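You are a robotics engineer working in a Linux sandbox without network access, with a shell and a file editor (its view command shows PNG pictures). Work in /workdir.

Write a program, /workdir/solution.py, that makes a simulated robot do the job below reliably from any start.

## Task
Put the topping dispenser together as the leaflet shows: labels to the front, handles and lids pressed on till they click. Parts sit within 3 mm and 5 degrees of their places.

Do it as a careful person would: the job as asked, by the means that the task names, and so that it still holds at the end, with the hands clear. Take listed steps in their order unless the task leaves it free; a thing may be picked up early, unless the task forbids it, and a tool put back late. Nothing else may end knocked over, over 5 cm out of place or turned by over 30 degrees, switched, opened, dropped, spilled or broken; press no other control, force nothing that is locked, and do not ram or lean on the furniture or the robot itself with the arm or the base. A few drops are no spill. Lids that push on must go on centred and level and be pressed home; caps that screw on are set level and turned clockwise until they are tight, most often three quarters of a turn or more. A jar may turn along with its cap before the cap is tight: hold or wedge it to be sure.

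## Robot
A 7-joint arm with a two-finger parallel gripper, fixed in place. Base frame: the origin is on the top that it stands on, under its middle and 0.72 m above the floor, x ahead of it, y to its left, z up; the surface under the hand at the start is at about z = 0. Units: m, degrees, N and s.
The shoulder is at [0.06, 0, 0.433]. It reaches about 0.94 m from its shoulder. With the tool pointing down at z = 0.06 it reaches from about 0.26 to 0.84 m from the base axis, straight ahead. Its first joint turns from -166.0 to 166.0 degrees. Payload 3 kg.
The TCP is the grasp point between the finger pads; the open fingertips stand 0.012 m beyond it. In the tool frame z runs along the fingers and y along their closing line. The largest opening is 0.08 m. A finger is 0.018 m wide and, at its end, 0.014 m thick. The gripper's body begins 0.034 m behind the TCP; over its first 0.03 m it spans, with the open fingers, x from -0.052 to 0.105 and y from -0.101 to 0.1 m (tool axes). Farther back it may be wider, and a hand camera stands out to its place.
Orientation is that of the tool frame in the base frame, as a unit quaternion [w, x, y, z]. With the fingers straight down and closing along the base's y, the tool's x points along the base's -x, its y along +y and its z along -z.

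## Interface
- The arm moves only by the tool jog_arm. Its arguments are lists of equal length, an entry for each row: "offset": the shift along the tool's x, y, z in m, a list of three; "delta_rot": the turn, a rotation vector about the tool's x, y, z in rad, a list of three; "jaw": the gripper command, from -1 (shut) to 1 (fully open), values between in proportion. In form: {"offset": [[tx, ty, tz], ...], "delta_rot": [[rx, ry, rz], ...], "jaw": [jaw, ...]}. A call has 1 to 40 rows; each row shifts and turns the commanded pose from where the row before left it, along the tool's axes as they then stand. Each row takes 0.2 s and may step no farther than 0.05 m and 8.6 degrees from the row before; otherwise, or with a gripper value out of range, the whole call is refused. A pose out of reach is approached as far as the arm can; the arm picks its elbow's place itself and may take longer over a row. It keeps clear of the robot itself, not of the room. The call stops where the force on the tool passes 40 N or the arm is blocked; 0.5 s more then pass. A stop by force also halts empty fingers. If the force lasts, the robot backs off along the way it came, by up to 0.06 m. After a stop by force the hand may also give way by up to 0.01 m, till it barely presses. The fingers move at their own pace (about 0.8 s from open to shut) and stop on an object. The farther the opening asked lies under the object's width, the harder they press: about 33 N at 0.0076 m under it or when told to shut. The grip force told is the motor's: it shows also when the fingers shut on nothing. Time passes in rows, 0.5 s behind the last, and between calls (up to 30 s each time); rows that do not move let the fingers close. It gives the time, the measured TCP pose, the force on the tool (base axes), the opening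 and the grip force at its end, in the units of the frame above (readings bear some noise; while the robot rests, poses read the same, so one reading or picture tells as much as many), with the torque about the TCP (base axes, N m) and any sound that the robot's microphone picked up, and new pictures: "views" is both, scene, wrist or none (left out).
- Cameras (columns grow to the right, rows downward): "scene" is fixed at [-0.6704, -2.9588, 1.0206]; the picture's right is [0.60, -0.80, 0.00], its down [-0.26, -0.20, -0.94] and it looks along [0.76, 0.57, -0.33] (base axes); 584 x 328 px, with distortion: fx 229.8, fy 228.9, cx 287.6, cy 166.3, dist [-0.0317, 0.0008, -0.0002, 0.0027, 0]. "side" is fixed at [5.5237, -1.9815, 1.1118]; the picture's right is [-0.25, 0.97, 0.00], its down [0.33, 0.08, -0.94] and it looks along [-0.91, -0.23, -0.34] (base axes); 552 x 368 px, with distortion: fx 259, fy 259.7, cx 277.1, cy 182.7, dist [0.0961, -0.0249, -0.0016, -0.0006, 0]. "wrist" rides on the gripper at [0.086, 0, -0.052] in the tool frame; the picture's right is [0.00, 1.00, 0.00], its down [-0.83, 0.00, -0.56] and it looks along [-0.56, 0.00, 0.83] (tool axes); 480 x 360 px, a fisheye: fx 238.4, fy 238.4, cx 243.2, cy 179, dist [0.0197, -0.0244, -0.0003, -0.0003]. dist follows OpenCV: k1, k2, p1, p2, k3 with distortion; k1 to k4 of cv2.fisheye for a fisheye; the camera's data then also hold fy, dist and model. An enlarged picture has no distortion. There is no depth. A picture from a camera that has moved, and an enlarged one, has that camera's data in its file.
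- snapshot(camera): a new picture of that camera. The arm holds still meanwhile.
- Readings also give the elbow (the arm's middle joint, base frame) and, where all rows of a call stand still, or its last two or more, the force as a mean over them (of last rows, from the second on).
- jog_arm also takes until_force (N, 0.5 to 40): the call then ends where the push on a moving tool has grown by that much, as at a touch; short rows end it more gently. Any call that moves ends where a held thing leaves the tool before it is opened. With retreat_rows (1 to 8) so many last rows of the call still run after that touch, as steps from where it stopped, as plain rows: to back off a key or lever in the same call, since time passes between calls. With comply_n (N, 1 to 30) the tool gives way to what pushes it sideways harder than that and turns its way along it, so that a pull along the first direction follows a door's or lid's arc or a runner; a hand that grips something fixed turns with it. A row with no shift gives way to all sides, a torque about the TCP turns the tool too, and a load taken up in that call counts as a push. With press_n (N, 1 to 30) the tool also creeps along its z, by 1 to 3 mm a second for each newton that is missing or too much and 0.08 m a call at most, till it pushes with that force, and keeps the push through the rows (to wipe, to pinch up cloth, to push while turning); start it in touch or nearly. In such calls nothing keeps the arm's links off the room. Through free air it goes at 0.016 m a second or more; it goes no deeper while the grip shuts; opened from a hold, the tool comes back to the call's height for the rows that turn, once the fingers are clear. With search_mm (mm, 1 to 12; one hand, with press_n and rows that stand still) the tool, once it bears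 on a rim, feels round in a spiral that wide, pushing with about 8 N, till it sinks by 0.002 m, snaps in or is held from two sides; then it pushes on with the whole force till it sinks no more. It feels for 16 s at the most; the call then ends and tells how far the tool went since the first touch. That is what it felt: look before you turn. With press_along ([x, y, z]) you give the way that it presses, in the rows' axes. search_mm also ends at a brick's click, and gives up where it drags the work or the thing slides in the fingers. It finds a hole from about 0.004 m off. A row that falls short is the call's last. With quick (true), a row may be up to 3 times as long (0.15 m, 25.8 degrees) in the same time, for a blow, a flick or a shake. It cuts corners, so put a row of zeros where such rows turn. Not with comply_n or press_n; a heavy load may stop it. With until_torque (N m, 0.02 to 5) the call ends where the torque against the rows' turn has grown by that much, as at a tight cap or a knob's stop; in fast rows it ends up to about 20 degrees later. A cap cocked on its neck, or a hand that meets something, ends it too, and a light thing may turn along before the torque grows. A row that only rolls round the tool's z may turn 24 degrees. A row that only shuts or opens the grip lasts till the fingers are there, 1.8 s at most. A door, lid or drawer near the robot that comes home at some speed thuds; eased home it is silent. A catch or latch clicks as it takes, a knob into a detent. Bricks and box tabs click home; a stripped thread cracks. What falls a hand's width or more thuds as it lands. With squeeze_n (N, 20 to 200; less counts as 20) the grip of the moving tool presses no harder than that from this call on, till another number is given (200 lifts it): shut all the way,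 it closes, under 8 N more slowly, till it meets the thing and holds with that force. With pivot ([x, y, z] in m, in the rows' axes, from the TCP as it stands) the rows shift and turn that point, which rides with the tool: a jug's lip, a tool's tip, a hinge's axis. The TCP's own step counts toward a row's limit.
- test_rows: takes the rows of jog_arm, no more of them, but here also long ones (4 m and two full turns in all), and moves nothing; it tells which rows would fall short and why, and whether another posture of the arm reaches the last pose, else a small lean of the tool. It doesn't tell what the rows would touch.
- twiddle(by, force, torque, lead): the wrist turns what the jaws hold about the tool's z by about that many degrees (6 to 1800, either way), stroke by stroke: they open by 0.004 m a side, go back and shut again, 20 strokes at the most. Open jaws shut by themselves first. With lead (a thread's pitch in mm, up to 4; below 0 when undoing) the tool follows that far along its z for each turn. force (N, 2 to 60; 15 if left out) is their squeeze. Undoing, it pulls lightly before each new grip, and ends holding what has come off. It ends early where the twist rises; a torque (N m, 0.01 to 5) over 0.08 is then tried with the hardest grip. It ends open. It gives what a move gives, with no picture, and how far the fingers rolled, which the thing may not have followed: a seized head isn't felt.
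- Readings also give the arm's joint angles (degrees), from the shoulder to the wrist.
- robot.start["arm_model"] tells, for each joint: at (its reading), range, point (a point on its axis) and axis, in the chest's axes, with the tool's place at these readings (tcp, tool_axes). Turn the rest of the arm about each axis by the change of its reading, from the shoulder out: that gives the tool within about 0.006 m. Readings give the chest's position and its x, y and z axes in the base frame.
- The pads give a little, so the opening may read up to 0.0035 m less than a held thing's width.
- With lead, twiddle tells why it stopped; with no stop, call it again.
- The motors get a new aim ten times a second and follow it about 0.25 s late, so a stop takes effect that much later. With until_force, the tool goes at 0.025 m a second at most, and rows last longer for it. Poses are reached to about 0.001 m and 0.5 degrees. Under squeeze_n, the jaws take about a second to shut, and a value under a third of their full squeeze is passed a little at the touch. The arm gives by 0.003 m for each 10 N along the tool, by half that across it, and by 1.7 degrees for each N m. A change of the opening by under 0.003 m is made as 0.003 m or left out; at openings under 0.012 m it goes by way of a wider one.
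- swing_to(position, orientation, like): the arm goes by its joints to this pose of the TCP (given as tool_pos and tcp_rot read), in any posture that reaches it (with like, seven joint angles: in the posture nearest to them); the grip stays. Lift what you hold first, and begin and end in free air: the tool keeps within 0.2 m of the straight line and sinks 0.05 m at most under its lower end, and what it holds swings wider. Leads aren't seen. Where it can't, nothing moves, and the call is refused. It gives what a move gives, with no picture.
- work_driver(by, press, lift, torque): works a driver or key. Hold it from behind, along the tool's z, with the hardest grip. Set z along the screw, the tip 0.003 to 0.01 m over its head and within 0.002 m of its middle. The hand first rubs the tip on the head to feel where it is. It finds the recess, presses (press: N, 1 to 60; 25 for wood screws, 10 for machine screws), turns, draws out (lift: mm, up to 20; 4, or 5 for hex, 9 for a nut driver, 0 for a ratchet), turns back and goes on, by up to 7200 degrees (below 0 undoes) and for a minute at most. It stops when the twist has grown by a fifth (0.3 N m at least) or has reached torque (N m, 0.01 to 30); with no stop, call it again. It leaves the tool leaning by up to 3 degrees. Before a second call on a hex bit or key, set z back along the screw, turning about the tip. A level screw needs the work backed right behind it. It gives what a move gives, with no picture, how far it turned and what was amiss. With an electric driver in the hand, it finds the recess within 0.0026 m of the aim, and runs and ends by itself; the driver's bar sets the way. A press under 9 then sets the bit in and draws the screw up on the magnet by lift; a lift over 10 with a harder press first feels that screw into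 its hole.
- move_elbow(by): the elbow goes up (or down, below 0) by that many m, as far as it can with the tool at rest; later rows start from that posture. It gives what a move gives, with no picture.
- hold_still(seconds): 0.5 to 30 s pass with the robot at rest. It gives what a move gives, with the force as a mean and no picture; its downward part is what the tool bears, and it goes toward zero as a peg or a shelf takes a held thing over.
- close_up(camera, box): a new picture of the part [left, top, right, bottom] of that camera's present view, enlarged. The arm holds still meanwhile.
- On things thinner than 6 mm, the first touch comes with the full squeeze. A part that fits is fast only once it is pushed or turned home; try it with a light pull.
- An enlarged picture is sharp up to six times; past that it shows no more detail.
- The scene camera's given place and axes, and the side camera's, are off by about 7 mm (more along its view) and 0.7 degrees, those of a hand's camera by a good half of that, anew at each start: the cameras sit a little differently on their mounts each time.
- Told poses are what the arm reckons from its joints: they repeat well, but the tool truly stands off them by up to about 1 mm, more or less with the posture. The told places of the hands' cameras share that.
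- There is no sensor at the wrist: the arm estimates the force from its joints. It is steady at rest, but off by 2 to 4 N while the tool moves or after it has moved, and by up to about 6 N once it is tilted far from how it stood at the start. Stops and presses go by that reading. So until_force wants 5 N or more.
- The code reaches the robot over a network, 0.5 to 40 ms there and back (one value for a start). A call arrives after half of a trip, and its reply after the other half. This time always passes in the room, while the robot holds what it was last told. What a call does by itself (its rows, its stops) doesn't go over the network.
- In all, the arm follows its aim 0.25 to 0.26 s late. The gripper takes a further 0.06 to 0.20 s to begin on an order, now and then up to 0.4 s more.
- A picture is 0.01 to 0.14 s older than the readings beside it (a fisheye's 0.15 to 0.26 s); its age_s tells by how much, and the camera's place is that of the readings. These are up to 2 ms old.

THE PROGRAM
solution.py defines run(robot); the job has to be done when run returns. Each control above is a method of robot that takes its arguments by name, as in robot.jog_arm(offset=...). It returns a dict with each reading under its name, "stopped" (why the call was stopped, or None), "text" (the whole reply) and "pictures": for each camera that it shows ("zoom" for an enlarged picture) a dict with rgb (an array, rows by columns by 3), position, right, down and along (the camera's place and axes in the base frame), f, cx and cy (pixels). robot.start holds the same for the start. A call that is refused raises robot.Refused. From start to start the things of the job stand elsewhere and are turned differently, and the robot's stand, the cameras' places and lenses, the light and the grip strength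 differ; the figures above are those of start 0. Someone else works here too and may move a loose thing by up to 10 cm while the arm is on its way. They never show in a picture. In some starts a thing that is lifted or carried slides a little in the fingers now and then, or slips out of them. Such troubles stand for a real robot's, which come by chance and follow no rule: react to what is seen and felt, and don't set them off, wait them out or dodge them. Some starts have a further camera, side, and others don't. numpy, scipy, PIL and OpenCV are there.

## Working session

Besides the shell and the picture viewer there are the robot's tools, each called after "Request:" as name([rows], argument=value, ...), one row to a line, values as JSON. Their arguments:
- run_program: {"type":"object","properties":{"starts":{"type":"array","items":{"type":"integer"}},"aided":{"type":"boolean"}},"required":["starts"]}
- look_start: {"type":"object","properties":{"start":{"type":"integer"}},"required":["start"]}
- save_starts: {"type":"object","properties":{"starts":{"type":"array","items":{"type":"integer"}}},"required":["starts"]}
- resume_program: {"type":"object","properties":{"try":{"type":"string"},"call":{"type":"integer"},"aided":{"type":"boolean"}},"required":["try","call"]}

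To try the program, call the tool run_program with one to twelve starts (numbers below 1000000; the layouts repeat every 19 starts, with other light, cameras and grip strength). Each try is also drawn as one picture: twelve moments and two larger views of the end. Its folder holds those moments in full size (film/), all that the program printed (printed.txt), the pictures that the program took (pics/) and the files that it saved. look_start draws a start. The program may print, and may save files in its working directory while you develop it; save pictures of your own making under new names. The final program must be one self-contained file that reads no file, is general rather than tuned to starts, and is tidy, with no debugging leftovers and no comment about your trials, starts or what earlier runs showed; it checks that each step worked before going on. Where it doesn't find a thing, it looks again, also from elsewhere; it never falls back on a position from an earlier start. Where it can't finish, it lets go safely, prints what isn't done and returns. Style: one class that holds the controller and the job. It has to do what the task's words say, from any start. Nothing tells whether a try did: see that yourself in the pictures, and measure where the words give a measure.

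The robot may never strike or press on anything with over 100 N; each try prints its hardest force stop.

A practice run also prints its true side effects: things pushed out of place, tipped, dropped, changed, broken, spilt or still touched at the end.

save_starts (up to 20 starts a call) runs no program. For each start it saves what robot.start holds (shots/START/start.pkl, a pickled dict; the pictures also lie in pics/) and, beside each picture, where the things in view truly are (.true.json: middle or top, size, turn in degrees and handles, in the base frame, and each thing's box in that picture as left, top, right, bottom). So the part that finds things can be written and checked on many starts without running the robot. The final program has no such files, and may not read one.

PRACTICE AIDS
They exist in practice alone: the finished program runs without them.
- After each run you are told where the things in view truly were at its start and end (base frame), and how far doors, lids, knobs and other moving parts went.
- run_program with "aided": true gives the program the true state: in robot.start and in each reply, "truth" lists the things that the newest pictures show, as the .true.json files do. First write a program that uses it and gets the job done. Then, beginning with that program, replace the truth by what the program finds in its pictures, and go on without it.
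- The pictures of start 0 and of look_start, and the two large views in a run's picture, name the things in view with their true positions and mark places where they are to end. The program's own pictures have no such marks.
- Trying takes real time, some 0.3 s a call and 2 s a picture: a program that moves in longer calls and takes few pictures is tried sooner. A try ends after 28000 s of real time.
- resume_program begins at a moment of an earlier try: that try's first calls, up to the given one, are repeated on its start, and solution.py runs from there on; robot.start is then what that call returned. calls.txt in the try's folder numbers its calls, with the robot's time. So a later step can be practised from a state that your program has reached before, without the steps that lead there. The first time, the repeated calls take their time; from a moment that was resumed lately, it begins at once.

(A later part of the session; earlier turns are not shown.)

```bash
cd /workdir; cat src/j_act.py
```

```text
    # --------------------------------------------------------------- handling

    def feel(self, goal, force=8, step=0.004):
        """Goes straight toward the goal until something resists. False if something did."""
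        free = self.jog(self.line(self.tool, goal, step), rest=2, until_force=force)
        if self.held and not self.holding():
            raise RuntimeError(f"the {self.held.kind} slipped out of the fingers")
        return free

    def holding(self):
        return self.held is not None and self.reading["grip_width"] > self.width - 4 * MM

    def take(self, part, grasp):
        """Takes hold of a loose part and lifts it clear."""
        self.set_jaw(grasp.opening)
        self.go(self.shift(z=0.08) @ part.pose @ np.linalg.inv(grasp.grip))
        self.look_again(part)
        tool = part.pose @ np.linalg.inv(grasp.grip)
        if not (self.settle(self.shift(z=0.08) @ tool, 2 * MM) and self.feel(tool, step=0.005)
                and self.settle(tool, 0.6 * MM)):
            self.log("unsettled", self.delta(tool, self.tool), np.degrees(self.angles), self.force, self.reading["text"][:300])  #D
            raise RuntimeError(f"the hand can't get down to the {part.kind}")
        self.look_again(part)
        distance, angle = self.gap(part.pose, tool @ grasp.grip)
        if distance > 5 * MM or angle > 10:
            raise RuntimeError(f"the {part.kind} has moved")
        self.set_jaw(0)
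        self.log("width", self.reading["grip_width"], self.force)  #D
        trouble = f"the fingers missed the {part.kind}"
        if abs(self.reading["grip_width"] - grasp.width + 0.7 * MM) < 3.5 * MM:
            self.held, self.width, self.returns = part, grasp.width, 0
            self.grip = self.first_grip = grasp.grip
            lifts = [self.shift(z=up) for up in np.arange(0.02, 0.1, 0.01)]
            if self.feel(lifts[np.argmax(self.room_round(part, lifts) > 0)] @ tool, 12, 0.005):
                return
            self.feel(tool)
            trouble = f"the {part.kind} is caught"
        self.let_go(grasp.opening)
        self.forget(part)
        raise RuntimeError(trouble)

    def shove(self, plan):
        """Pushes a loose part along the table with the shut fingers."""
        self.set_jaw(0.02)
        self.go(self.shift(z=0.08) @ plan.tool)
        self.look_again(plan.part)
        self.set_jaw(0)
        pushed = self.feel(plan.tool, step=0.005) and self.feel(self.shift(*plan.way) @ plan.tool, step=0.005)
        self.forget(plan.part)
        self.failed.append(plan.tool)
        if not pushed:
            raise RuntimeError(f"the {plan.part.kind} can't be pushed")
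        self.move([self.shift(*-0.1 * plan.way) @ self.tool])
        self.rise(0.06)

    def let_go(self, opening, rest=0):
        """Opens the fingers and lifts the hand off the part."""
        self.held = None
        self.set_jaw(opening)
        self.move([], rest)
        self.rise(0.06)

    def held_outline(self):
        return self.outline(self.thing(self.held.kind, None, self.tool @ self.grip), 0.008)

    def put_down(self, tool):
        """Sets the held part on the table, with the hand at about that pose."""
        part = self.held
        self.go(self.shift(z=0.03) @ tool)
        view = self.close_up(self.held_outline())
        self.measure_grip(view)
        self.show("put", view, [(part.kind, self.tool @ self.grip)])  #D
        if part.kind not in ("wheel", "handle") and (tool @ self.grip)[2, 2] > 0.95:
            tool = self.rested(part.kind, tool @ self.grip) @ np.linalg.inv(self.grip)
        tool = self.shift(z=-self.apply(tool @ self.grip, self.shapes[part.kind].corners)[:, 2].min()) @ tool
        self.settle(self.shift(z=0.02) @ tool, MM)
        self.feel(self.shift(z=-MM) @ tool, 6, 0.003)
        self.log("put", part.kind, self.delta(tool, self.tool), self.force)  #D
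        part.pose, part.leaning, part.new = self.rested(part.kind, self.tool @ self.grip), False, False
        self.let_go(self.width + 0.008, 3)

    def way(self):
        """The direction in which the held part goes home."""
        return self.stand.pose[:3, :3] @ self.PARTS[self.held.kind].way

    def before(self, tool, back):
        """The tool's pose with the held part drawn out of its place and that many mm farther."""
        return self.shift(*-self.way() * (self.PARTS[self.held.kind].depth + back) * MM) @ tool

    def short(self, tool):
        return (tool[:3, 3] - self.tool[:3, 3]) @ self.way()

    def align(self, slot, like, back):
        """Brings the held part before its place, by a picture that shows both.

        Returns the tool's pose with the part home.
        """
        part = self.held
        mate = self.mate("wheel" if part.kind == "handle" else part.kind, slot)
        target = self.thing(part.kind, None, self.goal(part.kind, slot))
        beside = self.outline(mate, 0.005) if part.kind == "handle" else self.outline(target, 0.02)
        view = self.close_up(np.vstack([self.held_outline(), beside]))
        self.measure_grip(view)
        self.show("align", view, [(part.kind, self.tool @ self.grip), (mate.kind, mate.pose)])  #D
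        self.measure_mate(mate, view, part.kind != "handle")
        tool = self.goal(part.kind, slot, like @ self.grip) @ np.linalg.inv(self.grip)
        if min(self.separation(self.hand_at([tool], self.width), thing)[0] for thing in self.others()) < -2 * MM:
            raise RuntimeError(f"the {part.kind} has slid too far in the fingers")
        self.settle(self.before(tool, back))
        if self.gap(self.tool, self.before(tool, back))[0] > MM: self.log("unsettled", self.delta(self.before(tool, back), self.tool), np.degrees(self.angles))  #D
        if self.gap(self.tool, self.before(tool, back))[0] > 4 * MM:
            raise RuntimeError("the arm can't get there")
        return tool

    def push_in(self, tool):
        """Lowers the held part into its place. False if it didn't get there."""
        self.feel(self.shift(*self.way() * 4 * MM) @ tool, 8, 0.002)
        self.log("push", self.short(tool) * 1000, self.delta(tool, self.tool, self.stand.pose), self.force, self.truth(self.held, self.tool @ self.grip, True))  #D
        return self.short(tool) < min(0.45 * self.PARTS[self.held.kind].depth, 6) * MM

    def press(self, limit, count):
        """Presses on step by step, up to the limit (N), until there is a click. False if none came."""
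        for _ in range(count):
            if "snap" in self.heard or -self.force @ self.way() > limit:
                break
            stopped = not self.jog([self.shift(*self.way() * 1.5 * MM) @ self.tool], rest=3)
            self.log("press", self.force)  #D
            if stopped:
                break
        return "snap" in self.heard

    def push_handle(self, tool):
        """Presses the held handle onto its shaft, which slides back by its play, and draws that forward again."""
        home = self.shift(*self.way() * self.PLAY) @ tool
        self.feel(self.shift(*self.way() * 2 * MM) @ home, 7, 0.002)
        self.log("push", self.short(home) * 1000, self.delta(home, self.tool, self.stand.pose), self.force, self.heard, self.truth(self.held, self.tool @ self.grip, True))  #D
        clicked = "snap" in self.heard or self.short(home) < 5 * MM and self.press(11, 3)
        if clicked:
            self.settle(tool)
        return clicked

    def push_lid(self, tool):
        """Presses the held lid onto its hopper; if it sticks half way in, it is let fall level first."""
        self.push_in(tool)
        if 2.5 * MM < self.short(tool) < 5 * MM:
            self.set_jaw(self.width + 0.005)
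            self.set_jaw(0)
        clicked = self.short(tool) < 5 * MM and self.press(45, 18)
        self.jog([self.shift(z=self.GIVE * max(0, self.force[2])) @ self.tool], rest=3)
        return clicked

    def seat(self, plan):
        """Fits the held part into its slot and lets go of it."""
        part = self.held
        push = {"handle": self.push_handle, "lid": self.push_lid}.get(part.kind, self.push_in)
        self.go(self.before(plan.tool, plan.standoff))
        self.align(plan.slot, plan.tool, 5)
        for _ in range(4):
            tool = self.align(plan.slot, plan.tool, 2)
            self.heard = ""
            if push(tool):
                break
            self.move(self.line(self.tool, self.before(tool, 8), 0.004), rest=3)
        else:
            raise RuntimeError(f"the {part.kind} doesn't go in")
        part.slot = plan.slot
        part.pose = self.goal(part.kind, plan.slot)
        self.let_go(self.width + 0.01)
        if not self.sits(part, 0.35):
            self.forget(part)
            raise RuntimeError(f"the {part.kind} hasn't stayed in its place")

    # -------------------------------------------------------------------- job

    def recover(self, tried=None):
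        """Frees the hand after a step toward the tried pose has failed; a part that it holds goes back."""
        self.jog([], rest=6)
        if self.held and self.reading["grip_width"] < 2.5 * MM:
            self.log("DROPPED", self.held.kind, (self.tool @ self.grip)[:3, 3], self.truth(self.held, self.tool @ self.grip))  #D
            self.held.pose = self.tool @ self.grip
            self.forget(self.held)
            self.held = None
            self.set_jaw(0.014)
        elif tried is not None:
            self.failed.append(tried)
        self.rise(0.06)
        if self.held:
            self.put_back()

    def put_back(self):
        """Returns the held part to the table; from high up and by feel if it isn't sure how that hangs."""
        part, self.returns = self.held, self.returns + 1
        if self.returns == 1 and self.holding() and self.measure_grip(self.close_up(self.held_outline())):
            self.put_down(self.refuge)
            return
        self.log("HANGING", self.held.kind, self.reading["grip_width"], self.returns)  #D
        self.width = self.reading["grip_width"]
        if self.returns < 4 and not self.fly(self.shift(z=0.08) @ self.refuge):
            raise RuntimeError("the arm can't get there")
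        lowered = self.shift(z=self.refuge[2, 3] - self.tool[2, 3]) @ self.tool
        self.jog(self.line(self.tool, lowered, 0.004), until_force=6)
        part.pose = self.tool @ self.grip
        self.forget(part)
        self.let_go(min(0.08, self.width + 0.02))

    def start_over(self, kind, count):
        """There is no way on with the parts as they are mapped: they are looked for anew, but only a few times."""
        trouble = f"there is no way to take a {kind} and fit it"
        if count > 3:
            raise LookupError(trouble)
        for part in self.loose(kind):
            self.forget(part)
        raise RuntimeError(trouble)

    def install(self, kind, slot):
        """Gets a part of the kind into the slot, clearing the way for it and trying again as needed."""
        trouble, tried, dead_ends = None, None, itertools.count(1)
        if self.missing(kind):
            self.searches = len(self.ROUNDS)
        for _ in range(24):
            try:
                if trouble:
                    self.recover(tried)
                trouble, tried = None, None
                self.survey()
                if self.fitted(kind, slot):
                    return
                plan = self.plan(kind, slot)
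                if plan is None:
                    self.start_over(kind, next(dead_ends))
                self.log("PLAN", kind, slot, plan.part.kind, "fit" if plan.slot is not None else "move", plan.grasp.tilt if plan.grasp else "SHOVE", plan.cost, self.to_polar(plan.tool))  #D
                if plan.grasp is None:
                    tried = plan.tool
                    self.shove(plan)
                    continue
                tried = plan.part.pose @ np.linalg.inv(plan.grasp.grip)
                self.refuge = plan.tool if plan.part.leaning else tried
                self.take(plan.part, plan.grasp)
                tried = plan.tool
                if plan.slot is None:
                    self.put_down(plan.tool)
                else:
                    self.seat(plan)
            except RuntimeError as error:
                self.log("ERROR", kind, slot, error)  #D
                trouble = error
        if not self.fitted(kind, slot):
            raise trouble or RuntimeError(f"no {kind} could be brought into place")

    def withdraw(self):
        """Lets go of what is still held, on the table, and lifts the hand clear."""
        for _ in range(6):
            try:
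                if self.held:
                    self.recover()
                above = self.shift(z=max(0.02, 0.42 - self.tool[2, 3])) @ self.tool
                if self.fly(above) or self.fly(self.from_polar([0.4, self.to_polar(self.tool)[1], 0.42, 0, 0, 0])):
                    return
            except RuntimeError as error:
                print("While withdrawing:", error)

    def inspect(self):
        """Takes a last look from the front. What isn't seen in its place no longer counts as fitted."""
        front = self.stand.pose @ self.shift(0, -0.06, 0.15)
        self.face(front[:3, 3], tilt=25, skip=self.assembled(), normal=-front[:3, 1])
        for part in self.assembled()[::-1]:
            if part.kind in ("handle", "hopper", "lid") and not self.sits(part, 0.3):
                part.slot = None

    def run(self):
        try:
            self.survey()
            slots = sorted((0, 1), key=lambda slot: self.to_polar(self.goal("chute", slot) @ self.DOWN)[0])
            for kind, slot in itertools.product(self.PARTS, slots):
                self.install(kind, slot)
            self.inspect()
        except (LookupError, RuntimeError) as error:
            print("Stopped:", error)
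        self.withdraw()
        undone = [f"{self.SIDES[slot]} {kind}" for kind in self.PARTS for slot in (0, 1) if not self.fitted(kind, slot)]
        print("Not fitted: " + ", ".join(undone) if undone else "The dispenser is put together.")


def run(robot):
    DispenserJob(robot).run()
```

```bash
cd /workdir; cat src/h_look.py
```

```text
    # ---------------------------------------------------------------- looking

    def overview(self):
        """Wide pictures of the whole table from high above, from other places each time."""
        radius, offset = next(self.rounds)
        bearings = np.array([-65, -25, 15, 55, 95]) + offset
        views = []
        for bearing in bearings[::1 if self.to_polar(self.tool)[1] < 15 else -1]:
            camera = self.from_polar([radius, bearing, 0.56, 0, 0, 0]) @ self.turn("y", 22)
            if self.fly(camera @ self.shift(*-self.LENS[:3, 3])):
                views.append(self.snapshot())
        return views

    def look_round(self, place):
        """Wide pictures of a place on the table from three sides."""
        bearing = self.to_polar(self.shift(*place) @ self.DOWN)[1]
        return [self.snapshot() for twist in (-70, 30, 130) if self.face(place, bearing + twist)]

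    def showing(self, views, point, screens=()):
        return [view for view in views if not self.hidden(view, point[None], [*screens, *self.hand(view)])[0]]

    def middle(self, thing):
        return self.apply(thing.pose, self.shapes[thing.kind].middle)

    def outline(self, thing, margin):
        """Points round a thing, for an enlarged picture of it."""
        corners = self.apply(thing.pose, self.shapes[thing.kind].corners)
        return np.vstack([corners + margin * way for way in (*np.eye(3)[:2], *-np.eye(3)[:2])])

    def search_large(self, kind, views, heights, turns, span, count):
        """Fits of the stand or a leaflet at the places that are most like it, the best first."""
        shape, fits = self.shapes[kind], []
        for pose in self.sweep(shape, heights, views, count):
            seen = self.showing(views, self.apply(pose, shape.middle))
            if seen:
                poses = [pose @ self.turn("z", turn) for turn in turns]
                fits.append(self.match(shape, poses, seen, span, 0.004, tries=2))
        self.log(kind, [(pose[:2, 3], agree) for pose, agree in fits])  #D
        return sorted(fits, key=lambda entry: -entry[1])

    def survey(self):
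        """Finds whatever isn't known: the stand, the leaflets that stand about, and the loose parts."""
        if not self.stand_known:
            views = self.find_stand()
            self.find_leaflets(views, 0.7)
            self.find_parts(views, upright=True)
        if self.lost and not self.fell_in(self.lost):
            place = np.r_[self.middle(self.lost)[:2], 0.02]
            views = self.look_round(place)
            for part in self.loose():
                if np.linalg.norm(self.middle(part) - place) < 0.2 and self.gone(part, views):
                    self.forget(part)
            self.lost, self.searches = None, len(self.ROUNDS)
            self.find_parts(views, upright=False)
            self.find_tumbled(views)
        while self.searches and any(self.missing(kind) for kind in self.PARTS):
            self.log("missing", [(kind, self.missing(kind)) for kind in self.PARTS if self.missing(kind)])  #D
            self.searches -= 1
            views = self.overview()
            self.find_parts(views, upright=False)
            self.find_tumbled(views)

    def fell_in(self, part):
        """Whether a part that was lost over a free slot, and needs no click, is seen to have fallen into it."""
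        for slot in (0, 1) if part.kind in ("chute", "wheel", "hopper") else ():
            if self.mate(part.kind, slot) and not self.fitted(part.kind, slot) and self.belongs(part, slot):
                seated = self.thing(part.kind, part.colour, self.goal(part.kind, slot, part.pose), slot)
                offset = seated.pose[:3, 3] - part.pose[:3, 3]
                if np.linalg.norm(offset[:2]) < 0.025 and offset[2] < 0.01 and self.sits(seated, 0.47):
                    self.things.append(seated)
                    self.lost = None
                    self.log("FELL IN", part.kind)  #D
        return self.lost is None

    def gone(self, part, views):
        """Whether the wide pictures show that the part no longer lies where it did."""
        shape, screens = self.shapes[part.kind], self.screens(part)
        seen = self.showing(views, self.middle(part), screens)
        if seen: self.log("still", part.kind, len(seen), self.fit(self.shapes[part.kind], part.pose, seen, (1, 1, 0, 0, 0, 2), screens, (2, 1.5))[1])  #D
        return bool(seen) and self.fit(shape, part.pose, seen, (1, 1, 0, 0, 0, 2), screens, (2, 1.5))[1] < 0.4

    def find_stand(self):
        """Looks for the stand from high above and makes sure of it from close by. Returns the wide pictures."""
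        views = [self.snapshot()]
        for _ in self.ROUNDS:
            views += self.overview()
            for pose, agree in self.search_large("stand", views, [0.1045], (0, 180), 0.028, 3)[:2]:
                if agree > 0.3:
                    self.move_dispenser(self.stand, pose)
                    self.find_leaflets(views, 0.35)
                    self.stand_known = self.calibrate(views)
                if self.stand_known:
                    return views
        raise RuntimeError("the stand isn't to be seen")

    def move_dispenser(self, member, pose):
        """Moves the model of the stand and all that is fitted to it, so that the member has the pose."""
        moved = pose @ np.linalg.inv(member.pose)
        for thing in self.things:
            if thing is self.stand or thing.slot is not None:
                thing.pose = moved @ thing.pose

    def find_leaflets(self, views, least):
        """Takes the best fit of a leaflet, and all others that are good enough, as obstacles."""
        self.things = [thing for thing in self.things if thing.kind != "leaflet"]
        for pose, agree in self.search_large("leaflet", views, [0, 0.265], (-2, 0, 2), 0.06, 4):
            leaflet = self.thing("leaflet", None, pose)
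            if agree > (least if self.things[-1].kind == "leaflet" else 0.35) and not self.overlaps(leaflet, 0.03):
                self.things.append(leaflet)
                self.log("leaflet", agree, self.truth(leaflet))  #D

    def calibrate(self, wide):
        """Fits the stand, and the camera's place on the hand, to pictures from all sides. False if it isn't there."""
        stand, shape, before, views = self.stand, self.shapes["stand"], self.mount, []
        top = self.apply(stand.pose, np.array([0, 0, 0.1]))
        bearing = self.to_polar(stand.pose @ self.DOWN)[1]
        for twist in (-80, 0, 80, 170):
            if self.face(top, bearing + twist, skip=[stand, *self.assembled()]):
                views.append(self.close_up(self.outline(stand, 0.02)))
        spread, mount = (10, 10, 0, 0, 0, 5), (8, 8, 8, 1, 1, 1)
        pose, agree = self.fit(shape, stand.pose, views, spread, self.screens(stand),
                               (20, 14, 10, 8, 5, 3, 2, 1.5, 1.5, 1.5), mount_spread=mount)
        self.log("calibrate", len(views), agree, self.between(np.eye(4), self.mount) * 1000)  #D
        if agree < 0.6:
            self.mount = before
            return False
        pose, agree = self.fit(shape, pose, views + wide, spread, self.screens(stand),
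                               (3, 3, 2, 2, 1.5, 1.5, 1.5), mount_spread=mount)
        self.move_dispenser(stand, pose)
        self.log("calibrate", agree, self.between(np.eye(4), self.mount) * 1000, self.truth(stand))  #D
        self.table += list(self.apply(pose, shape.corners)[:, :2])
        self.read_strips(views + wide)
        return True

    def read_strips(self, views):
        """Reads from the coloured strips on the stand which hopper goes on which side."""
        votes = 0.0
        for view, (x, sign) in itertools.product(views, ((-50, 1), (50, -1))):
            strip = self.apply(self.stand.pose, self.block(x + np.arange(-25, 26, 5), [-40], (87, 93, 99)) * MM)
            first, second = (self.likeness(view, colour) for colour in self.colours)
            seen = ~self.hidden(view, strip, self.screens())
            votes += sign * (seen * self.sample(first - second, self.project(view, strip[None]))).sum()
        self.log("strips", votes)  #D
        if votes < 0:
            self.colours = self.colours[::-1]

    def lying(self, kind, upright):
        """The ways in which a part may lie on the table."""
        rests = np.array(self.PARTS[kind].rests, float)
        if upright:
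            rests = rests[1:2] if kind == "handle" else rests[:1]
        return [self.upright(up) for up in rests]

    def match_part(self, kind, place, rests, views, screens, span, fine):
        """The best fit of a part that lies in one of the rests near the place."""
        shape, fits = self.shapes[kind], []
        for rest in rests:
            on_end = abs(rest[2, 1 if kind == "handle" else 2]) > 0.9 and kind != "wheel"
            period = 180 if not on_end else 1 if kind == "handle" else 90
            spread = (5, 5, 0.3 * fine, 0, 0, 8 * (period > 1))
            poses = [self.lay(kind, self.turn("z", yaw) @ rest, place) for yaw in range(0, period, 6 if fine else 15)]
            pose, agree = self.match(shape, poses, views, span, (3 - fine) * MM, screens, spread, tries=2 + fine)
            fits.append((agree, pose, spread))
            if period == 180 or kind == "chute":
                bulk = self.shift(*self.boxes(kind, [pose])[0][0, 0])
                other = bulk @ self.turn("z", period) @ np.linalg.solve(bulk, pose)
                fits.append((*self.match(shape, [other], views, 0.008, 0.002, screens, spread)[::-1], spread))
        fits = [self.shake(shape, pose, agree, views, spread, screens, count=8 * fine)
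                for agree, pose, spread in sorted(fits, key=lambda entry: -entry[0])[:1 + fine]]
        return max(fits, key=lambda entry: entry[1])

    def overlaps(self, part, depth=12 * MM):
        """Whether the part would lie inside something else."""
        boxes = self.boxes(part.kind, [part.pose])
        depths = [-self.separation(boxes, thing)[0] for thing in self.others(part)]
        return max(depths[1:]) > depth or depths[0] > 0.045 and part.kind != "leaflet"

    def missing(self, kind):
        """The colours of those parts of the kind that aren't known."""
        colours = list(self.PARTS[kind].colours)
        for thing in self.things:
            if thing.kind == kind:
                colours.remove(thing.colour)
        return colours

    def find_parts(self, views, upright):
        """Looks in the wide pictures for the parts that aren't known, and makes sure of each from close by.

        Parts that aren't upright have fallen, and so are likely to be near where the others lay.
        """
        prior = 1.0 if upright else np.exp((self.inside(self.level(0)) + 0.1).clip(None, 0) / 0.12)
        for kind in ("hopper", "wheel", "chute", "lid", "handle") if views else ():
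            height, radius = np.array(self.PARTS[kind].patch) * MM
            rests = self.lying(kind, upright)
            for colour in sorted(set(self.missing(kind))):
                screens, guesses = self.screens(), []
                for place in self.spots(colour, height, radius, views, screens, prior, 25 if colour == "white" else 10):
                    seen = self.showing(views, place, screens)
                    if seen and not self.overlaps(self.thing("handle", None, self.shift(*place))):
                        pose, agree = self.match_part(kind, place[:2], rests, seen, screens, 0.015, False)
                        tint = np.mean([self.tint(view, self.shapes[kind], pose, colour) for view in seen])
                        guesses.append((agree * tint, self.thing(kind, colour, pose)))
                for score, part in sorted(guesses, key=lambda entry: -entry[0])[:5]:
                    if score > 0.15 and colour in self.missing(kind) and not self.overlaps(part, 0.02):
                        if self.study(part, upright):
                            self.things.append(part)
                            self.table.append(self.middle(part)[:2])
                        self.log("found" if self.things[-1] is part else "not found", kind, colour, score, self.middle(part), self.truth(part))  #D

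    def find_tumbled(self, views):
        """Looks in the wide pictures for parts that have come to lie any way up, on the table or on the dispenser."""
        cells = self.level(0.025)[::3, ::3].reshape(-1, 3)
        top = 0.15 + max(self.middle(thing)[2] for thing in (self.stand, *self.assembled()))
        space = self.block(*(np.arange(*limits, 0.012) for limits in ((-0.11, 0.111), (-0.06, 0.061), (0.12, top))))
        places = np.vstack([cells[self.inside(cells) > -0.12], self.apply(self.stand.pose, space)])
        for kind in self.PARTS if views else ():
            for colour in sorted(set(self.missing(kind))):
                tried = []
                for pose, score in self.rummage(kind, colour, places, views):
                    part = self.thing(kind, colour, pose)
                    fresh = all(np.linalg.norm(self.middle(part) - place) > 0.05 for place in tried)
                    if score > 0.21 and fresh and len(tried) < 3 and colour in self.missing(kind):
                        tried.append(self.middle(part))
                        if self.study_tumbled(part):
                            self.things.append(part)
                        self.log("found tumbled" if self.things[-1] is part else "not found tumbled", kind, score, self.middle(part), self.truth(part))  #D

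    def match_tumbled(self, part, views):
        """The best fit of a part that lies any way up near its pose, and the share of its edges that agree."""
        shape, screens = self.shapes[part.kind], self.screens(part)
        spread, reach = (6, 6, 6, 12, 12, 12), (16, 11, 7, 4, 2.5, 1.5)
        places = self.middle(part) + self.random.normal(0, 0.012, (3000, 3))
        spins = [self.turn(self.PARTS[part.kind].twins[0], angle)
                 for angle in {"chute": (0, 90), "wheel": (0, 20, 40)}.get(part.kind, (0,))]
        fits = [self.fit(shape, pose @ spin, views, spread, screens, reach)
                for pose, _ in self.rummage(part.kind, part.colour, places, views)[:12] for spin in spins]
        best = max(fits, key=lambda entry: entry[1])[0]
        for centre in (shape.middle, self.boxes(part.kind, [np.eye(4)])[0][0, 0]):
            flipped = best @ self.shift(*centre) @ self.turn("x", 180) @ self.shift(*-centre)
            fits += [self.fit(shape, flipped @ spin, views, spread, screens, reach) for spin in spins]
        fits = [self.shake(shape, *entry, views, spread, screens, count=8)
                for entry in sorted(fits, key=lambda entry: -entry[1])[:3]]
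        return max(((pose, agree * min(1, 2.5 * self.in_sight(shape, pose, views, screens))) for pose, agree in fits),
                   key=lambda entry: entry[1])

    def study_tumbled(self, part):
        """Measures a part that may lie any way up, from close by and from three sides. False if it isn't there."""
        bearing = self.to_polar(self.shift(*self.middle(part)) @ self.DOWN)[1]
        views = [self.close_up(self.outline(part, 0.04)) for twist in (-70, 30, 130)
                 if self.face(self.middle(part), bearing + twist, skip=self.assembled())]
        if len(views) < 2:
            return False
        part.pose, agree = self.match_tumbled(part, views)
        part.leaning = True
        for view in views: self.show("tumbled", view, [(part.kind, part.pose)])  #D
        self.log("tumbled", agree, len(views))  #D
        return agree > 0.78 - 0.1 * len(views) and self.tinted(part, views) and not self.mistaken(part)

    def tinted(self, part, views):
        return np.mean([self.tint(view, self.shapes[part.kind], part.pose, part.colour) for view in views]) > 0.4

    def mistaken(self, part):
        """Whether a part that seems to lean on something would hang in the air, or is a known one."""
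        boxes = self.boxes(part.kind, [part.pose])
        return (min(self.lowest(boxes)[0], *(self.separation(boxes, thing)[0] for thing in self.others(part))) > 8 * MM
                or any(self.separation(boxes, thing)[0] < -0.025 for thing in self.loose())
                or any(np.linalg.norm(self.middle(thing) - self.middle(part)) < 0.018
                       for thing in self.assembled() if thing.colour == part.colour))

    def forget(self, part):
        """Takes the part off the map, to be looked for again."""
        self.things = [thing for thing in self.things if thing is not part]
        self.lost = part

    def study(self, part, upright):
        """Measures a loose part from close by, and from a second side if in doubt. False if it isn't there."""
        screens, views, yaw = self.screens(part), [], None
        rests = self.lying(part.kind, upright)
        for least in (0.62, 0.45):
            if self.face(self.middle(part), yaw, skip=[part]):
                views.append(self.close_up(self.outline(part, 0.025)))
            if not views:
                break
            part.pose, agree = self.match_part(part.kind, self.middle(part)[:2], rests, views, screens, 0.02, True)
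            if len(views) > 1 and not upright:
                pose, better = self.match_tumbled(part, views)
                self.log("leaning", agree, better, self.delta(part.pose, pose))  #D
                if better > agree + 0.1:
                    part.pose, agree, part.leaning = pose, better - 0.1, True
            self.log("study", part.kind, agree); self.show("study", views[-1], [(part.kind, part.pose)])  #D
            if agree < 0.28 or not self.tinted(part, views):
                break
            if agree > least:
                self.read_sides(part, views[-1])
                return not (self.mistaken(part) if part.leaning else self.overlaps(part))
            yaw = self.to_polar(self.tool)[[1, 3]].sum() + 120
        return False

    def read_sides(self, part, view):
        """Looks for the label's print on those sides of a hopper that the view shows."""
        band = self.block(np.linspace(-18, 18, 61), [-28.2], np.arange(48, 75, 1.5)) * MM
        for angle in list(part.fronts):
            side = part.pose @ self.turn("z", angle)
            points = self.apply(side, band)
            ray = self.eye(view) - points.mean(0)
            facing = -side[:3, 1] @ ray / np.linalg.norm(ray)
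            hidden = self.hidden(view, points, [*self.screens(part), *self.hand(view)])
            if len(part.fronts) > 1 and facing > 0.1 and not hidden.any():
                tones = self.sample(self.tones(view), self.project(view, points).reshape(61, -1, 2)).mean(2)
                self.log("side", angle, facing, np.median(np.abs(tones[3:] - tones[:-3]), 0).max())  #D
                if np.median(np.abs(tones[3:] - tones[:-3]), 0).max() > 0.06:
                    part.fronts = [angle]
                elif facing > 0.2:
                    part.fronts.remove(angle)
        if len(part.fronts) == 1:
            part.pose, part.fronts = part.pose @ self.turn("z", part.fronts[0]), [0]

    def find_label(self, hopper):
        """Looks at the hopper's sides in turn. False if too many of them can't be seen where it stands."""
        for angle in list(hopper.fronts):
            label = hopper.pose @ self.turn("z", angle) @ self.shift(0, -0.028, 0.06)
            if len(hopper.fronts) > 1 and angle in hopper.fronts:
                if self.face(label[:3, 3], tilt=-5, skip=[hopper], normal=-label[:3, 1]):
                    self.read_sides(hopper, self.look_again(hopper))
        self.log("label", hopper.fronts, self.truth(hopper))  #D
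        return len(hopper.fronts) == 1

    def refit(self, thing, pose, view, span, spread, turns=(0,), axes=None, ways=(0, 1), shakes=6):
        """Fits a thing that should be close to the pose; turns are about the axis that is across the ways."""
        axes = np.eye(4) if axes is None else axes
        frame = self.shift(*self.apply(pose, self.shapes[thing.kind].middle))
        frame[:3, :3] = axes[:3, :3]
        poses = [frame @ self.turn("xyz"[3 - sum(ways)], turn) @ np.linalg.solve(frame, pose) for turn in turns]
        return self.match(self.shapes[thing.kind], poses, [view], span, max(span / 10, 0.5 * MM), self.screens(thing),
                          spread, axes, axes[:3, list(ways)].T, 2, shakes)

    def measure_grip(self, view):
        """Measures how the held part sits in the fingers. False if the picture doesn't tell."""
        part, expected, screens = self.held, self.tool @ self.grip, self.screens(self.held)
        shape = self.shapes["held lid" if part.kind == "lid" else part.kind]
        if self.in_sight(shape, expected, [view], screens) < 0.6:
            self.log("grip hidden")  #D
            return False
        axis = self.PARTS[part.kind].twins[0]
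        along, across = expected[:3, "xyz".index(axis)], self.tool[:3, 1]
        pivot = self.tool.copy()
        pivot[:3, :3] = Rotation.from_matrix(np.column_stack([np.cross(across, along), across, along])).as_matrix()
        spins = {"lid": range(-12, 13, 3), "wheel": range(-30, 30, 6)}.get(part.kind, (0,))
        spread = (3, 1.5, 3, 0.5, 4, {"lid": 4, "wheel": 8, "handle": 0}.get(part.kind, 0.2))
        pose, agree = self.fit(shape, expected, [view], spread, screens, (4, 3, 2, 1.5, 1.5), pivot)
        if agree < 0.62:
            pose, agree = self.shake(shape, pose, agree, [view], spread, screens, pivot)
        for span, pitch in ((0.018, 20), (0.032, 40)):
            poses = [pivot @ self.turn("y", angle) @ np.linalg.solve(pivot, expected) @ self.turn(axis, spin)
                     for angle in range(-pitch, pitch + 1, 4) for spin in spins]
            slid, better = self.match(shape, poses, [view], span, 1.8 * MM, screens, spread, pivot,
                                      pivot[:3, [0, 2]].T, tries=8, shakes=16)
            self.log("grip", part.kind, agree, self.delta(expected, pose, self.tool), better, self.delta(expected, slid, self.tool), self.truth(part, pose))  #D
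            if better > agree + 0.04 + 3 * self.gap(pose, slid)[0]:
                pose, agree = slid, better
            if agree > 0.55:
                break
        if part.kind == "lid":
            pose, agree = self.untipped(pose, agree, view, pivot)
        if agree > 0.4:
            self.grip = np.linalg.solve(self.tool, pose)
        self.last_agree = agree  #D
        return agree > 0.4

    def untipped(self, pose, agree, view, pivot):
        """A picture hardly tells how the held lid tips: it is taken to hang
        as it was grasped, unless that fits much worse than the pose."""
        shape, screens, spread = self.shapes["held lid"], self.screens(self.held), (3, 1.5, 3, 0.5, 0, 4)
        tip = self.upright(np.linalg.solve(pose, self.tool @ self.first_grip)[:3, 2])
        start = pose @ self.shift(*shape.middle) @ np.linalg.inv(tip) @ self.shift(*-shape.middle)
        level, near = self.match(shape, [start], [view], 0.005, MM, screens, spread, pivot,
                                 pivot[:3, [0, 2]].T, tries=1, shakes=8)
        self.log("untipped", agree, near, self.delta(pose, level, self.tool))  #D
        return (level, near) if near > agree - 0.08 else (pose, agree)

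    def telling(self, thing, view):
        """Whether the view shows enough of the thing's edges, running both ways, to tell where it is."""
        screens = [*self.screens(thing), *self.hand(view)]
        _, normals, weights = self.edges(view, self.shapes[thing.kind], thing.pose, screens)
        pixel = np.linalg.norm(self.middle(thing) - self.eye(view)) / view.f
        return np.linalg.eigvalsh(normals.T * weights @ normals)[0] * pixel > 0.02

    def measure_mate(self, mate, view, turning):
        """Measures where the dispenser stands by one of its parts, or by the stand if that is hidden;
        with turning, also how it is turned."""
        mate = next((thing for thing in (mate, self.stand) if self.telling(thing, view)), None)
        if mate is None:
            self.log("mate hidden")  #D
            return
        expected = self.shift(z=-self.stand.pose[2, 3]) @ mate.pose
        pose, agree = self.fit(self.shapes[mate.kind], expected, [view], (1, 1, 0.7, 0, 0, turning), self.screens(mate),
                               (5, 3, 2, 1.5, 1.5))
        moved, better = self.refit(mate, expected, view, 0.005, (3, 3, 1, 0, 0, 2 * turning))
        self.log("mate", mate.kind, agree, self.delta(mate.pose, pose, self.stand.pose), better, self.delta(mate.pose, moved, self.stand.pose), self.truth(mate, pose))  #D
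        if better > agree + 0.08:
            pose, agree = moved, better
        if agree < 0.4:
            self.stand_known = False
            raise RuntimeError("the dispenser isn't where it stood")
        self.move_dispenser(mate, pose)

    def sits(self, part, least):
        """Whether the part is seen in its place, from where the hand is or else from a better view."""
        turns = range(0, 60, 10) if part.kind == "wheel" else (0,)
        for again in (False, True):
            if again and not self.face(self.middle(part), skip=[part, self.mate(part.kind, part.slot)]):
                break
            view = self.close_up(self.outline(part, 0.015))
            pose, agree = self.refit(part, part.pose, view, 0.004, (2, 2, 2, 1, len(turns), 2), turns,
                                     axes=part.pose, ways=(0, 2), shakes=4)
            self.log("seated", part.kind, agree, self.delta(part.pose, pose, self.stand.pose), self.truth(part, rel=True)); self.show("seated", view, [(part.kind, pose)])  #D
            if agree > least:
                return True
        return False

    def look_again(self, part):
        """Measures a loose part from where the hand is, and returns the view."""
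        shape, view = self.shapes[part.kind], self.close_up(self.outline(part, 0.015))
        turning = part.kind != "handle" or not self.turns_left(part)
        spread = (5, 5, 2, 3, 3, 8) if part.leaning else (5, 5, 0.5, 0, 0, 8 * turning)
        pose, agree = self.refit(part, part.pose, view, 0.012, spread, range(-12, 13, 4) if turning else (0,))
        self.log("look", part.kind, agree, self.delta(part.pose, pose), self.truth(part, pose)); self.show("take", view, [(part.kind, pose)])  #D
        if agree < 0.4:
            self.forget(part)
            raise RuntimeError("it isn't where it lay")
        part.pose = pose if part.leaning else self.lay(part.kind, pose, self.apply(pose, shape.middle)[:2])
        if part.kind == "chute":
            turned = pose @ self.turn("z", 90)
            better = self.fit(shape, turned, [view], spread, self.screens(part), (2, 1.5))[1]
            self.log("slots", agree, better)  #D
            if better > agree + 0.05:
                part.pose = turned
                raise RuntimeError("the chute's slots are on its other sides")
        return view
```

```bash
cd /workdir; for s in 55 59 60 57; do W=150 dev/lg.sh 035 "ERROR|DROPPED|SABOTAGE|HANGING|^ *[0-9]+ found tumbled|SHOVE|FELL|Trace|STOP|stopped" $s | head -50; done; cat dev/lg.sh; cat dev/sab.py
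```

```text
== /workdir/runs/035_start55
 147 SABOTAGE chute [-50.00 2.00 110.00]
 150 ERROR chute 0 the arm was stopped
 152 DROPPED chute [0.303 0.213 0.145] T[-0.2 -1.10 67.50] y-0.1 t0
 156 FELL IN chute
 253 SABOTAGE wheel [-49.00 9.00 184.00]
 256 ERROR wheel 0 the arm was stopped
 258 DROPPED wheel [0.297 0.214 0.219] T[2.30 -0.9 89.10] y-0.4 t90
 267 FELL IN wheel
 430 ERROR handle 0 the arm was stopped
 482 ERROR handle 0 the arm was stopped
 541 ERROR handle 0 the arm was stopped
 602 ERROR handle 0 the arm was stopped
 658 ERROR handle 0 the arm was stopped
 718 ERROR handle 0 the arm was stopped
 770 ERROR handle 0 the arm was stopped
 774 HANGING handle 0.024 1
 777 ERROR handle 0 the arm was stopped
 778 DROPPED handle [0.407 0.323 0.205] T[-50.40 134.40 194.90] y80.6 t0
 842 SABOTAGE handle [265.00 114.00 46.00]
 845 ERROR handle 0 the arm was stopped
 847 DROPPED handle [0.232 0.54 0.081] T[11.30 -15.00 64.60] y12.4 t87
 962 ERROR handle 0 the dispenser isn't where it stood
1066 ERROR handle 0 the dispenser isn't where it stood
1174 ERROR handle 0 the dispenser isn't where it stood
1310 ERROR handle 0 the dispenser isn't where it stood
1435 ERROR handle 0 the dispenser isn't where it stood
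1586 ERROR handle 0 the arm was stopped
1637 ERROR handle 0 the arm was stopped
1692 ERROR handle 0 the arm was stopped
1766 ERROR handle 0 the dispenser isn't where it stood
1890 ERROR handle 0 the arm was stopped
1960 ERROR handle 0 the dispenser isn't where it stood
== /workdir/runs/035_start59
 183 SABOTAGE chute [-191.00 36.00 42.00]
 187 ERROR chute 0 the arm was stopped
 188 DROPPED chute [0.281 0.432 0.077] T[59.70 -80.50 91.20] y-25.6 t90
 420 SABOTAGE wheel [49.00 -5.00 183.00]
 423 ERROR wheel 1 the arm was stopped
 424 DROPPED wheel [0.353 0.199 0.219] T[-1.70 -0.9 89.20] y-0.3 t90
 429 FELL IN wheel
 580 SABOTAGE handle [201.00 52.00 29.00]
 583 ERROR handle 1 the handle slipped out of the fingers
 584 DROPPED handle [0.468 0.087 0.064] T[5.20 37.60 53.90] y-20.0 t180
 872 SABOTAGE hopper [91.00 11.00 189.00]
 875 ERROR hopper 1 the arm was stopped
 877 DROPPED hopper [0.383 0.168 0.225] T[8.10 222.60 237.80] y54.4 t90
1139 SABOTAGE lid [50.00 2.00 268.00]
1142 ERROR lid 1 the arm was stopped
1144 DROPPED lid [0.359 0.202 0.304] T[-10.30 21.50 57.40] y5.7 t1
1285 ERROR lid 1 the hand can't get down to the lid
1301 ERROR lid 1 the hand can't get down to the lid
1313 ERROR lid 1 the hand can't get down to the lid
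1327 ERROR lid 1 the hand can't get down to the lid
1342 ERROR lid 1 the hand can't get down to the lid
1355 ERROR lid 1 the hand can't get down to the lid
1372 ERROR lid 1 the hand can't get down to the lid
1387 ERROR lid 1 the hand can't get down to the lid
1400 ERROR lid 1 the hand can't get down to the lid
1411 ERROR lid 1 it isn't where it lay
1703 ERROR lid 1 there is no way to take a lid and fit it
2373 ERROR lid 1 the hand can't get down to the lid
2388 ERROR lid 1 the hand can't get down to the lid
2402 ERROR lid 1 the hand can't get down to the lid
2417 ERROR lid 1 the hand can't get down to the lid
2428 ERROR lid 1 the hand can't get down to the lid
2443 ERROR lid 1 the hand can't get down to the lid
2454 ERROR lid 1 the hand can't get down to the lid
2467 ERROR lid 1 the hand can't get down to the lid
2481 ERROR lid 1 the hand can't get down to the lid
2495 ERROR lid 1 the hand can't get down to the lid
2506 ERROR lid 1 the hand can't get down to the lid
== /workdir/runs/035_start60
 218 SABOTAGE chute [49.00 3.00 110.00]
 221 ERROR chute 1 the arm was stopped
 223 DROPPED chute [0.352 0.278 0.145] T[-0.2 -1.10 68.00] y-0.4 t0
 227 FELL IN chute
 316 SABOTAGE hopper [-199.00 -47.00 31.00]
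 319 ERROR wheel 1 the arm was stopped
 321 DROPPED hopper [0.501 0.071 0.066] T[2.30 -8.40 65.60] y19.1 t0
 377 SABOTAGE wheel [50.00 -4.00 202.00]
 380 ERROR wheel 1 the arm was stopped
 382 DROPPED wheel [0.358 0.281 0.237] T[3.00 -0.4 97.10] y-23.3 t43
 386 FELL IN wheel
 450 SABOTAGE handle [2.00 -87.00 144.00]
 453 ERROR handle 0 the arm was stopped
 454 DROPPED handle [0.454 0.272 0.18] T[-66.30 18.00 169.90] y-24.6 t0
 838 ERROR handle 1 the handle doesn't go in
 959 ERROR handle 1 the handle doesn't go in
1078 ERROR handle 1 the handle doesn't go in
1197 ERROR handle 1 the handle doesn't go in
1337 ERROR handle 1 the handle doesn't go in
1472 ERROR handle 1 the handle doesn't go in
1592 ERROR handle 1 the handle doesn't go in
1714 ERROR handle 1 the handle doesn't go in
1826 ERROR handle 1 the handle doesn't go in
1951 ERROR handle 1 the handle doesn't go in
2071 ERROR handle 1 the handle doesn't go in
2212 ERROR handle 1 the handle doesn't go in
2380 ERROR handle 1 the handle doesn't go in
2490 ERROR handle 1 the handle doesn't go in
2596 ERROR handle 1 the handle doesn't go in
2711 ERROR handle 1 the handle doesn't go in
2822 ERROR handle 1 the handle doesn't go in
2940 ERROR handle 1 the handle doesn't go in
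3066 ERROR handle 1 the handle doesn't go in
3101 ERROR handle 1 it isn't where it lay
3285 ERROR handle 1 the handle doesn't go in
== /workdir/runs/035_start57
 140 SABOTAGE chute [53.00 159.00 30.00]
 143 ERROR chute 1 the arm was stopped
 145 DROPPED chute [0.236 -0.308 0.066] T[-41.30 81.20 79.20] y12.2 t90
 546 SABOTAGE wheel [-91.00 -124.00 95.00]
 549 ERROR wheel 0 the arm was stopped
 551 DROPPED wheel [0.457 -0.079 0.129] T[4.10 -52.40 111.50] y-16.4 t90
 659 SABOTAGE handle [-198.00 -81.00 48.00]
 662 ERROR handle 1 the arm was stopped
 663 DROPPED handle [0.547 -0.152 0.084] T[-36.80 20.40 74.10] y63.4 t180
 947 SABOTAGE hopper [50.00 2.00 166.00]
 947 ERROR hopper 1 the arm was stopped
1040 ERROR hopper 1 the dispenser isn't where it stood
1279 SABOTAGE lid [48.00 -7.00 269.00]
1282 ERROR lid 1 the arm was stopped
1284 DROPPED lid [0.298 -0.154 0.305] T[-140.30 -311.80 290.60] y14.9 t56
#!/bin/bash
# lg.sh run [pattern] : short view of the logs
for d in /workdir/runs/$1_start${3:-*}; do echo "== $d"; grep -v " pic \|None stopped in row" $d/log.txt | grep -E "${2:-ERROR|push|press|ROUTE|astray|REFUSED|swing off|Trace|Error|missing|\*}" | cut -c6-${W:-190}; done
# dev only: lets held parts fall at random moments to exercise the recovery
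_P=0.55; _MAX=4
_take0=DispenserJob.take; _jog0=DispenserJob.jog; _low0=DispenserJob.low_way
_RS=[None]; _DONE=set()
def _take(self,part,grasp):
    self.drop_in=None; _take0(self,part,grasp); self.fresh=True
def _low(self,goal):
    way=_low0(self,goal)
    if _RS[0] is None: _RS[0]=np.random.default_rng(int(self.wide.rgb.astype(int).sum()))
    if getattr(self,'fresh',False) and way and self.held.kind not in _DONE and _RS[0].random()<_P:
        self.drop_in=int(len(way)*_RS[0].uniform(0.1,1.0)) if _RS[0].random()<0.7 else len(way)-int(_RS[0].integers(0,4))
    self.fresh=False
    return way
def _jog(self,path,rest=0,**options):
    n=getattr(self,'drop_in',None)
    if n is None or not self.held or not len(path): return _jog0(self,path,rest,**options)
    if n>=len(path):
        self.drop_in=n-len(path); return _jog0(self,path,rest,**options)
    self.drop_in=None; _DONE.add(self.held.kind)
    p=[self.tool,*path[:n+2]]; p+=p[-1:]*2; rows=self.rows(p); k=min(len(p)-1,4)
    rows['jaw'][-k:]=[min(1.,(self.width+0.012)/0.04-1)]*k
    self.note(self.robot.jog_arm(**rows))
    self.log('SABOTAGE',self.held.kind,(np.linalg.solve(self.stand.pose,self.tool@self.grip)[:3,3]*1000).round())
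    up=(self.tool[:3,:3].T@[0,0,0.012]).tolist(); self.note(self.robot.jog_arm(offset=[up]*3+[[0,0,0]]*5,delta_rot=[[0,0,0]]*8,jaw=rows['jaw'][-1:]*3+[-1]*5))
    self.reading['stopped']='sabotage'
    return False
DispenserJob.take=_take; DispenserJob.jog=_jog; DispenserJob.low_way=_low
```

```bash
cd /workdir; f=runs/035_start55/log.txt; grep -v " pic " $f | awk '$2>=253 && $2<=490' | cut -c1-210 | head -90; head -3 $f | cut -c1-200
```

```text
 498  253 SABOTAGE wheel [-49.00 9.00 184.00]
 500  256 ERROR wheel 0 the arm was stopped
 501  258 DROPPED wheel [0.297 0.214 0.219] T[2.30 -0.9 89.10] y-0.4 t90
 503  259 hop True True [12.00 -21.00 49.00 174.00 37.00 25.00 -149.00] [12.00 -28.00 49.00 173.00 40.00 32.00 -151.00]
 504  260 hop True True [11.00 -29.00 51.00 173.00 41.00 33.00 -152.00] [17.00 -32.00 43.00 173.00 35.00 37.00 -148.00]
 505  261 hop True True [15.00 -33.00 45.00 173.00 37.00 38.00 -149.00] [25.00 -34.00 31.00 173.00 26.00 40.00 -142.00]
 510  263 seated wheel 0.451 [-0.6 1.80 1.10 -0.1 -2.90 0.1] T[1.80 -0.6 -1.10] y-0.4 t90 rel[-49.70 11.00 130.00] -180
 518  267 seated wheel 0.592 [-0.9 0.4 2.70 -1.10 -2.50 0.1] T[1.80 -0.6 -1.10] y-0.4 t90 rel[-49.70 11.00 130.00] -180
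 518  267 FELL IN wheel
 518  267 cramped ()
 527  267 PLAN wheel 1 hopper move 0 39.84 [0.495 34.45 0.08 145.55 0 0]
 534  275 look hopper 0.768 [0 0.3 -0.4 0 0 0.1] T[1.00 -1.60 -1.70] y-179.9 t0
 541  285 look hopper 0.721 [-0 0.3 -1.00 0 0 -0.1] T[1.00 -1.30 -1.50] y-180.0 t0
 543  287 width 0.0559 [-0.08 -0.67 -2.09]
 546  289 creep (26 [11.00 13.00 13.00 13.00 11.00 10.00 11.00])
 561  296 grip hopper 0.643 [-1.10 0 0.8 0.1 -0.7 0] 0.771 [-0 0.3 1.20 -0.1 0 -0.2] T[-0.1 -1.60 -0.7] y-179.8 t0
 566  301 put hopper [0.1 -0.1 -0.6 0.4 0.1 -0.2] [0.58 -0.67 -2.37]
 570  307 cramped ()
 570  307 PLAN wheel 1 wheel fit 0 32.33 [0.431 45.35 0.134 -52.77 0 0]
 576  314 look wheel 0.758 [-0 0.2 -1.30 0 0 0.1] T[1.10 -1.20 -2.00] y0.0 t90
 582  321 look wheel 0.678 [-0.4 -0.6 -1.10 0 0 0] T[0.7 -1.80 -1.40] y0.1 t90
 584  323 width 0.0067 [0.02 -0.4 -1.60]
 586  325 creep (32 [4.00 9.00 14.00 18.00 20.00 20.00 20.00 20.00])
 601  334 grip wheel 0.637 [0.1 -0.5 0.7 -0.2 -0.4 0.5] 0.658 [0.3 -0.5 0.6 -0.1 -0.6 0.7] T[-0.9 -1.70 -0.2] y0.0 t90
 601  334 mate chute 0.723 [-0.6 1.10 -0.1 0 0 0.2] 0.723 [-0.6 1.10 -0.2 0 0 0.2] T[0.5 -1.80 -1.30] y-0.2 t0
 611  338 grip wheel 0.676 [0.3 -0 0.8 -0.3 -0.2 -0.2] 0.679 [0.2 -0 0.8 -0.3 -0.3 -0.2] T[-0.8 -1.80 -0.8] y0.2 t90
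 611  338 mate chute 0.742 [0.1 0.1 -0.2 0 0 0] 0.745 [0.1 0.1 -0.3 0 0 0] T[0.4 -1.70 -1.50] y-0.2 t0
 627  352   * None stopped in row 29: the force on the tool changed by as much as was asked; the commanded po [0.9 -0.1 -0.2]
 627  352 push -0.887 [-0.2 0.3 -0.9 0.1 0 0.1] [0.9 -0.1 -0.2] T[-1.00 -0.7 -4.30] y-0.2 t96 rel[50.00 -4.90 132.00] 0
 632  356 seated wheel 0.543 [-0.2 -0.5 1.50 0.6 2.90 0.2] T[-0.7 -1.50 -1.40] y-0.2 t90 rel[51.00 -4.80 130.00] 0
 632  356 cramped ()
 636  356 PLAN handle 0 handle move 47 135.29 [0.594 47.81 0.021 132.19 0 -25.00]
 642  364 look handle 0.807 [-0.3 -0.9 -0.4 0 0 0] T[0.6 -2.00 -0.2] y47.0 t0
 649  374 look handle 0.737 [-0.4 0 -0.4 0 0 0] T[0.2 -2.00 -0.5] y47.0 t0
 651  376 width 0.0307 [-0.71 -1.38 -0.62]
 653  378 creep (43 [4.00 4.00 4.00 4.00 5.00 7.00 7.00 5.00 6.00 7.00 6.00])
 661  384 hop True True [27.00 46.00 17.00 109.00 -31.00 32.00 -38.00] [42.00 44.00 3.00 111.00 -6.00 25.00 -65.00]
 672  390 grip handle 0.748 [-0.3 0.2 1.10 -0.1 -1.50 -0.1] 0.749 [-0.3 0.2 1.10 -0 -1.60 -0] T[1.00 -1.50 -1.60] y73.6 t72
 678  395 put handle [0.2 0.6 -0.7 -0.1 -0 0.2] [0.26 -0.64 -1.58]
 680  397 hop True False [17.00 64.00 30.00 92.00 -15.00 50.00 -132.00] [34.00 56.00 11.00 94.00 9.00 50.00 -146.00]
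 682  401 cramped ()
 682  401 PLAN handle 0 handle fit 10 46.92 [0.293 48.81 0.133 125.30 15.07 9.77]
 689  409 look handle 0.616 [0.7 -2.60 -0.3 0 -0 -3.90] T[-0.9 -1.30 -0.2] y-3.5 t89
 696  419 look handle 0.636 [0.1 -0.2 -1.50 -0 0 0.5] T[-0.8 -1.40 -1.40] y-3.1 t89
 699  421 width 0.031 [0.85 -0.11 -1.65]
 702  422 snag [0.288 0.216] -0.0297 29.22
 702  422 snag [0.288 0.216] -0.0297 29.22
 702  422 snag [0.288 0.216] -0.0297 29.22
 702  422 snag [0.288 0.216] -0.0297 29.22
 702  422 snag [0.288 0.216] -0.0297 29.22
 702  422 snag [0.288 0.216] -0.0297 29.22
 702  422 creep None
 704  422 route 3 [0.592 47.60 0.041 -50.94 -0.064 10.10] [0.314 43.51 0.133 130.60 15.07 9.77]
 716  430   * None the force on the tool passed its limit at 49 N (the readings are from after the stop); the [0.3 -0.5 -1.10]
 716  430 ERROR handle 0 the arm was stopped
 725  434 grip handle 0.819 [0.7 -0.2 0.2 0.1 6.60 -0.7] 0.823 [0.7 -0.2 0.2 0.3 6.70 -1.10] T[1.30 -0.6 -0.8] y19.8 t97
 726  434 creep (47 [23.00 21.00 20.00 20.00 20.00 20.00 19.00 14.00 14.00 13.00 10.00 6.00])
 748  448 grip handle 0.845 [-0.5 -0.3 -0 0 0.2 -0.5] 0.845 [-0.5 -0.3 -0 -0 0.2 -0.4] T[0.1 -1.40 -1.30] y11.6 t97
 754  452 put handle [0 -0.5 -0.9 0 -0 -0.1] [-0.16 -0.41 -0.87]
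 756  455 hop True True [57.00 54.00 -10.00 102.00 29.00 34.00 25.00] [40.00 51.00 6.00 105.00 4.00 32.00 41.00]
 758  458 cramped ()
 759  458 PLAN handle 0 handle fit 30 55.41 [0.293 48.81 0.133 128.02 15.69 29.29]
 763  463 look handle 0.592 [-4.10 0.7 0 0 0 -1.50] T[0.1 -2.00 0.1] y-3.1 t89
 768  470 look handle 0.595 [-0.6 -0.2 -0.8 0 0 -0] T[-0.5 -2.20 -0.7] y-3.1 t89
 770  472 width 0.031 [-0.04 0.24 -0.54]
 772  474 snag [0.288 0.216] -0.0297 23.23
 772  474 snag [0.288 0.216] -0.0297 23.23
 772  474 snag [0.288 0.216] -0.0297 23.23
 772  474 snag [0.288 0.216] -0.0297 23.23
 773  474 snag [0.288 0.216] -0.0297 23.23
 773  474 snag [0.288 0.216] -0.0297 23.23
 773  474 creep None
 776  474 route 3 [0.59 48.09 0.041 -48.09 0.116 29.91] [0.314 43.51 0.133 133.32 15.69 29.29]
 787  482   * None the force on the tool passed its limit at 40 N (the readings are from after the stop); the [0.4 -1.40 0.2]
 787  482 swing off [61.92 13.15 -10.90 159.41 -84.77 30.61 -42.67] [44.90 1.20 6.50 164.00 -75.10 33.90 -54.40]
 787  482 ERROR handle 0 the arm was stopped
 799  487 grip handle 0.716 [0.6 0.3 1.00 0.3 -1.10 -0.6] 0.716 [0.7 0.3 1.00 0.2 -1.10 -0.5] T[1.20 -0.6 -0.5] y-3.7 t89
 801  487 creep (46 [23.00 21.00 20.00 20.00 20.00 19.00 18.00 15.00 12.00 9.00 8.00 6.00])
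   2    0    pic wide 1
   7    0    pic wide 2
  10    0    pic wide 3
```

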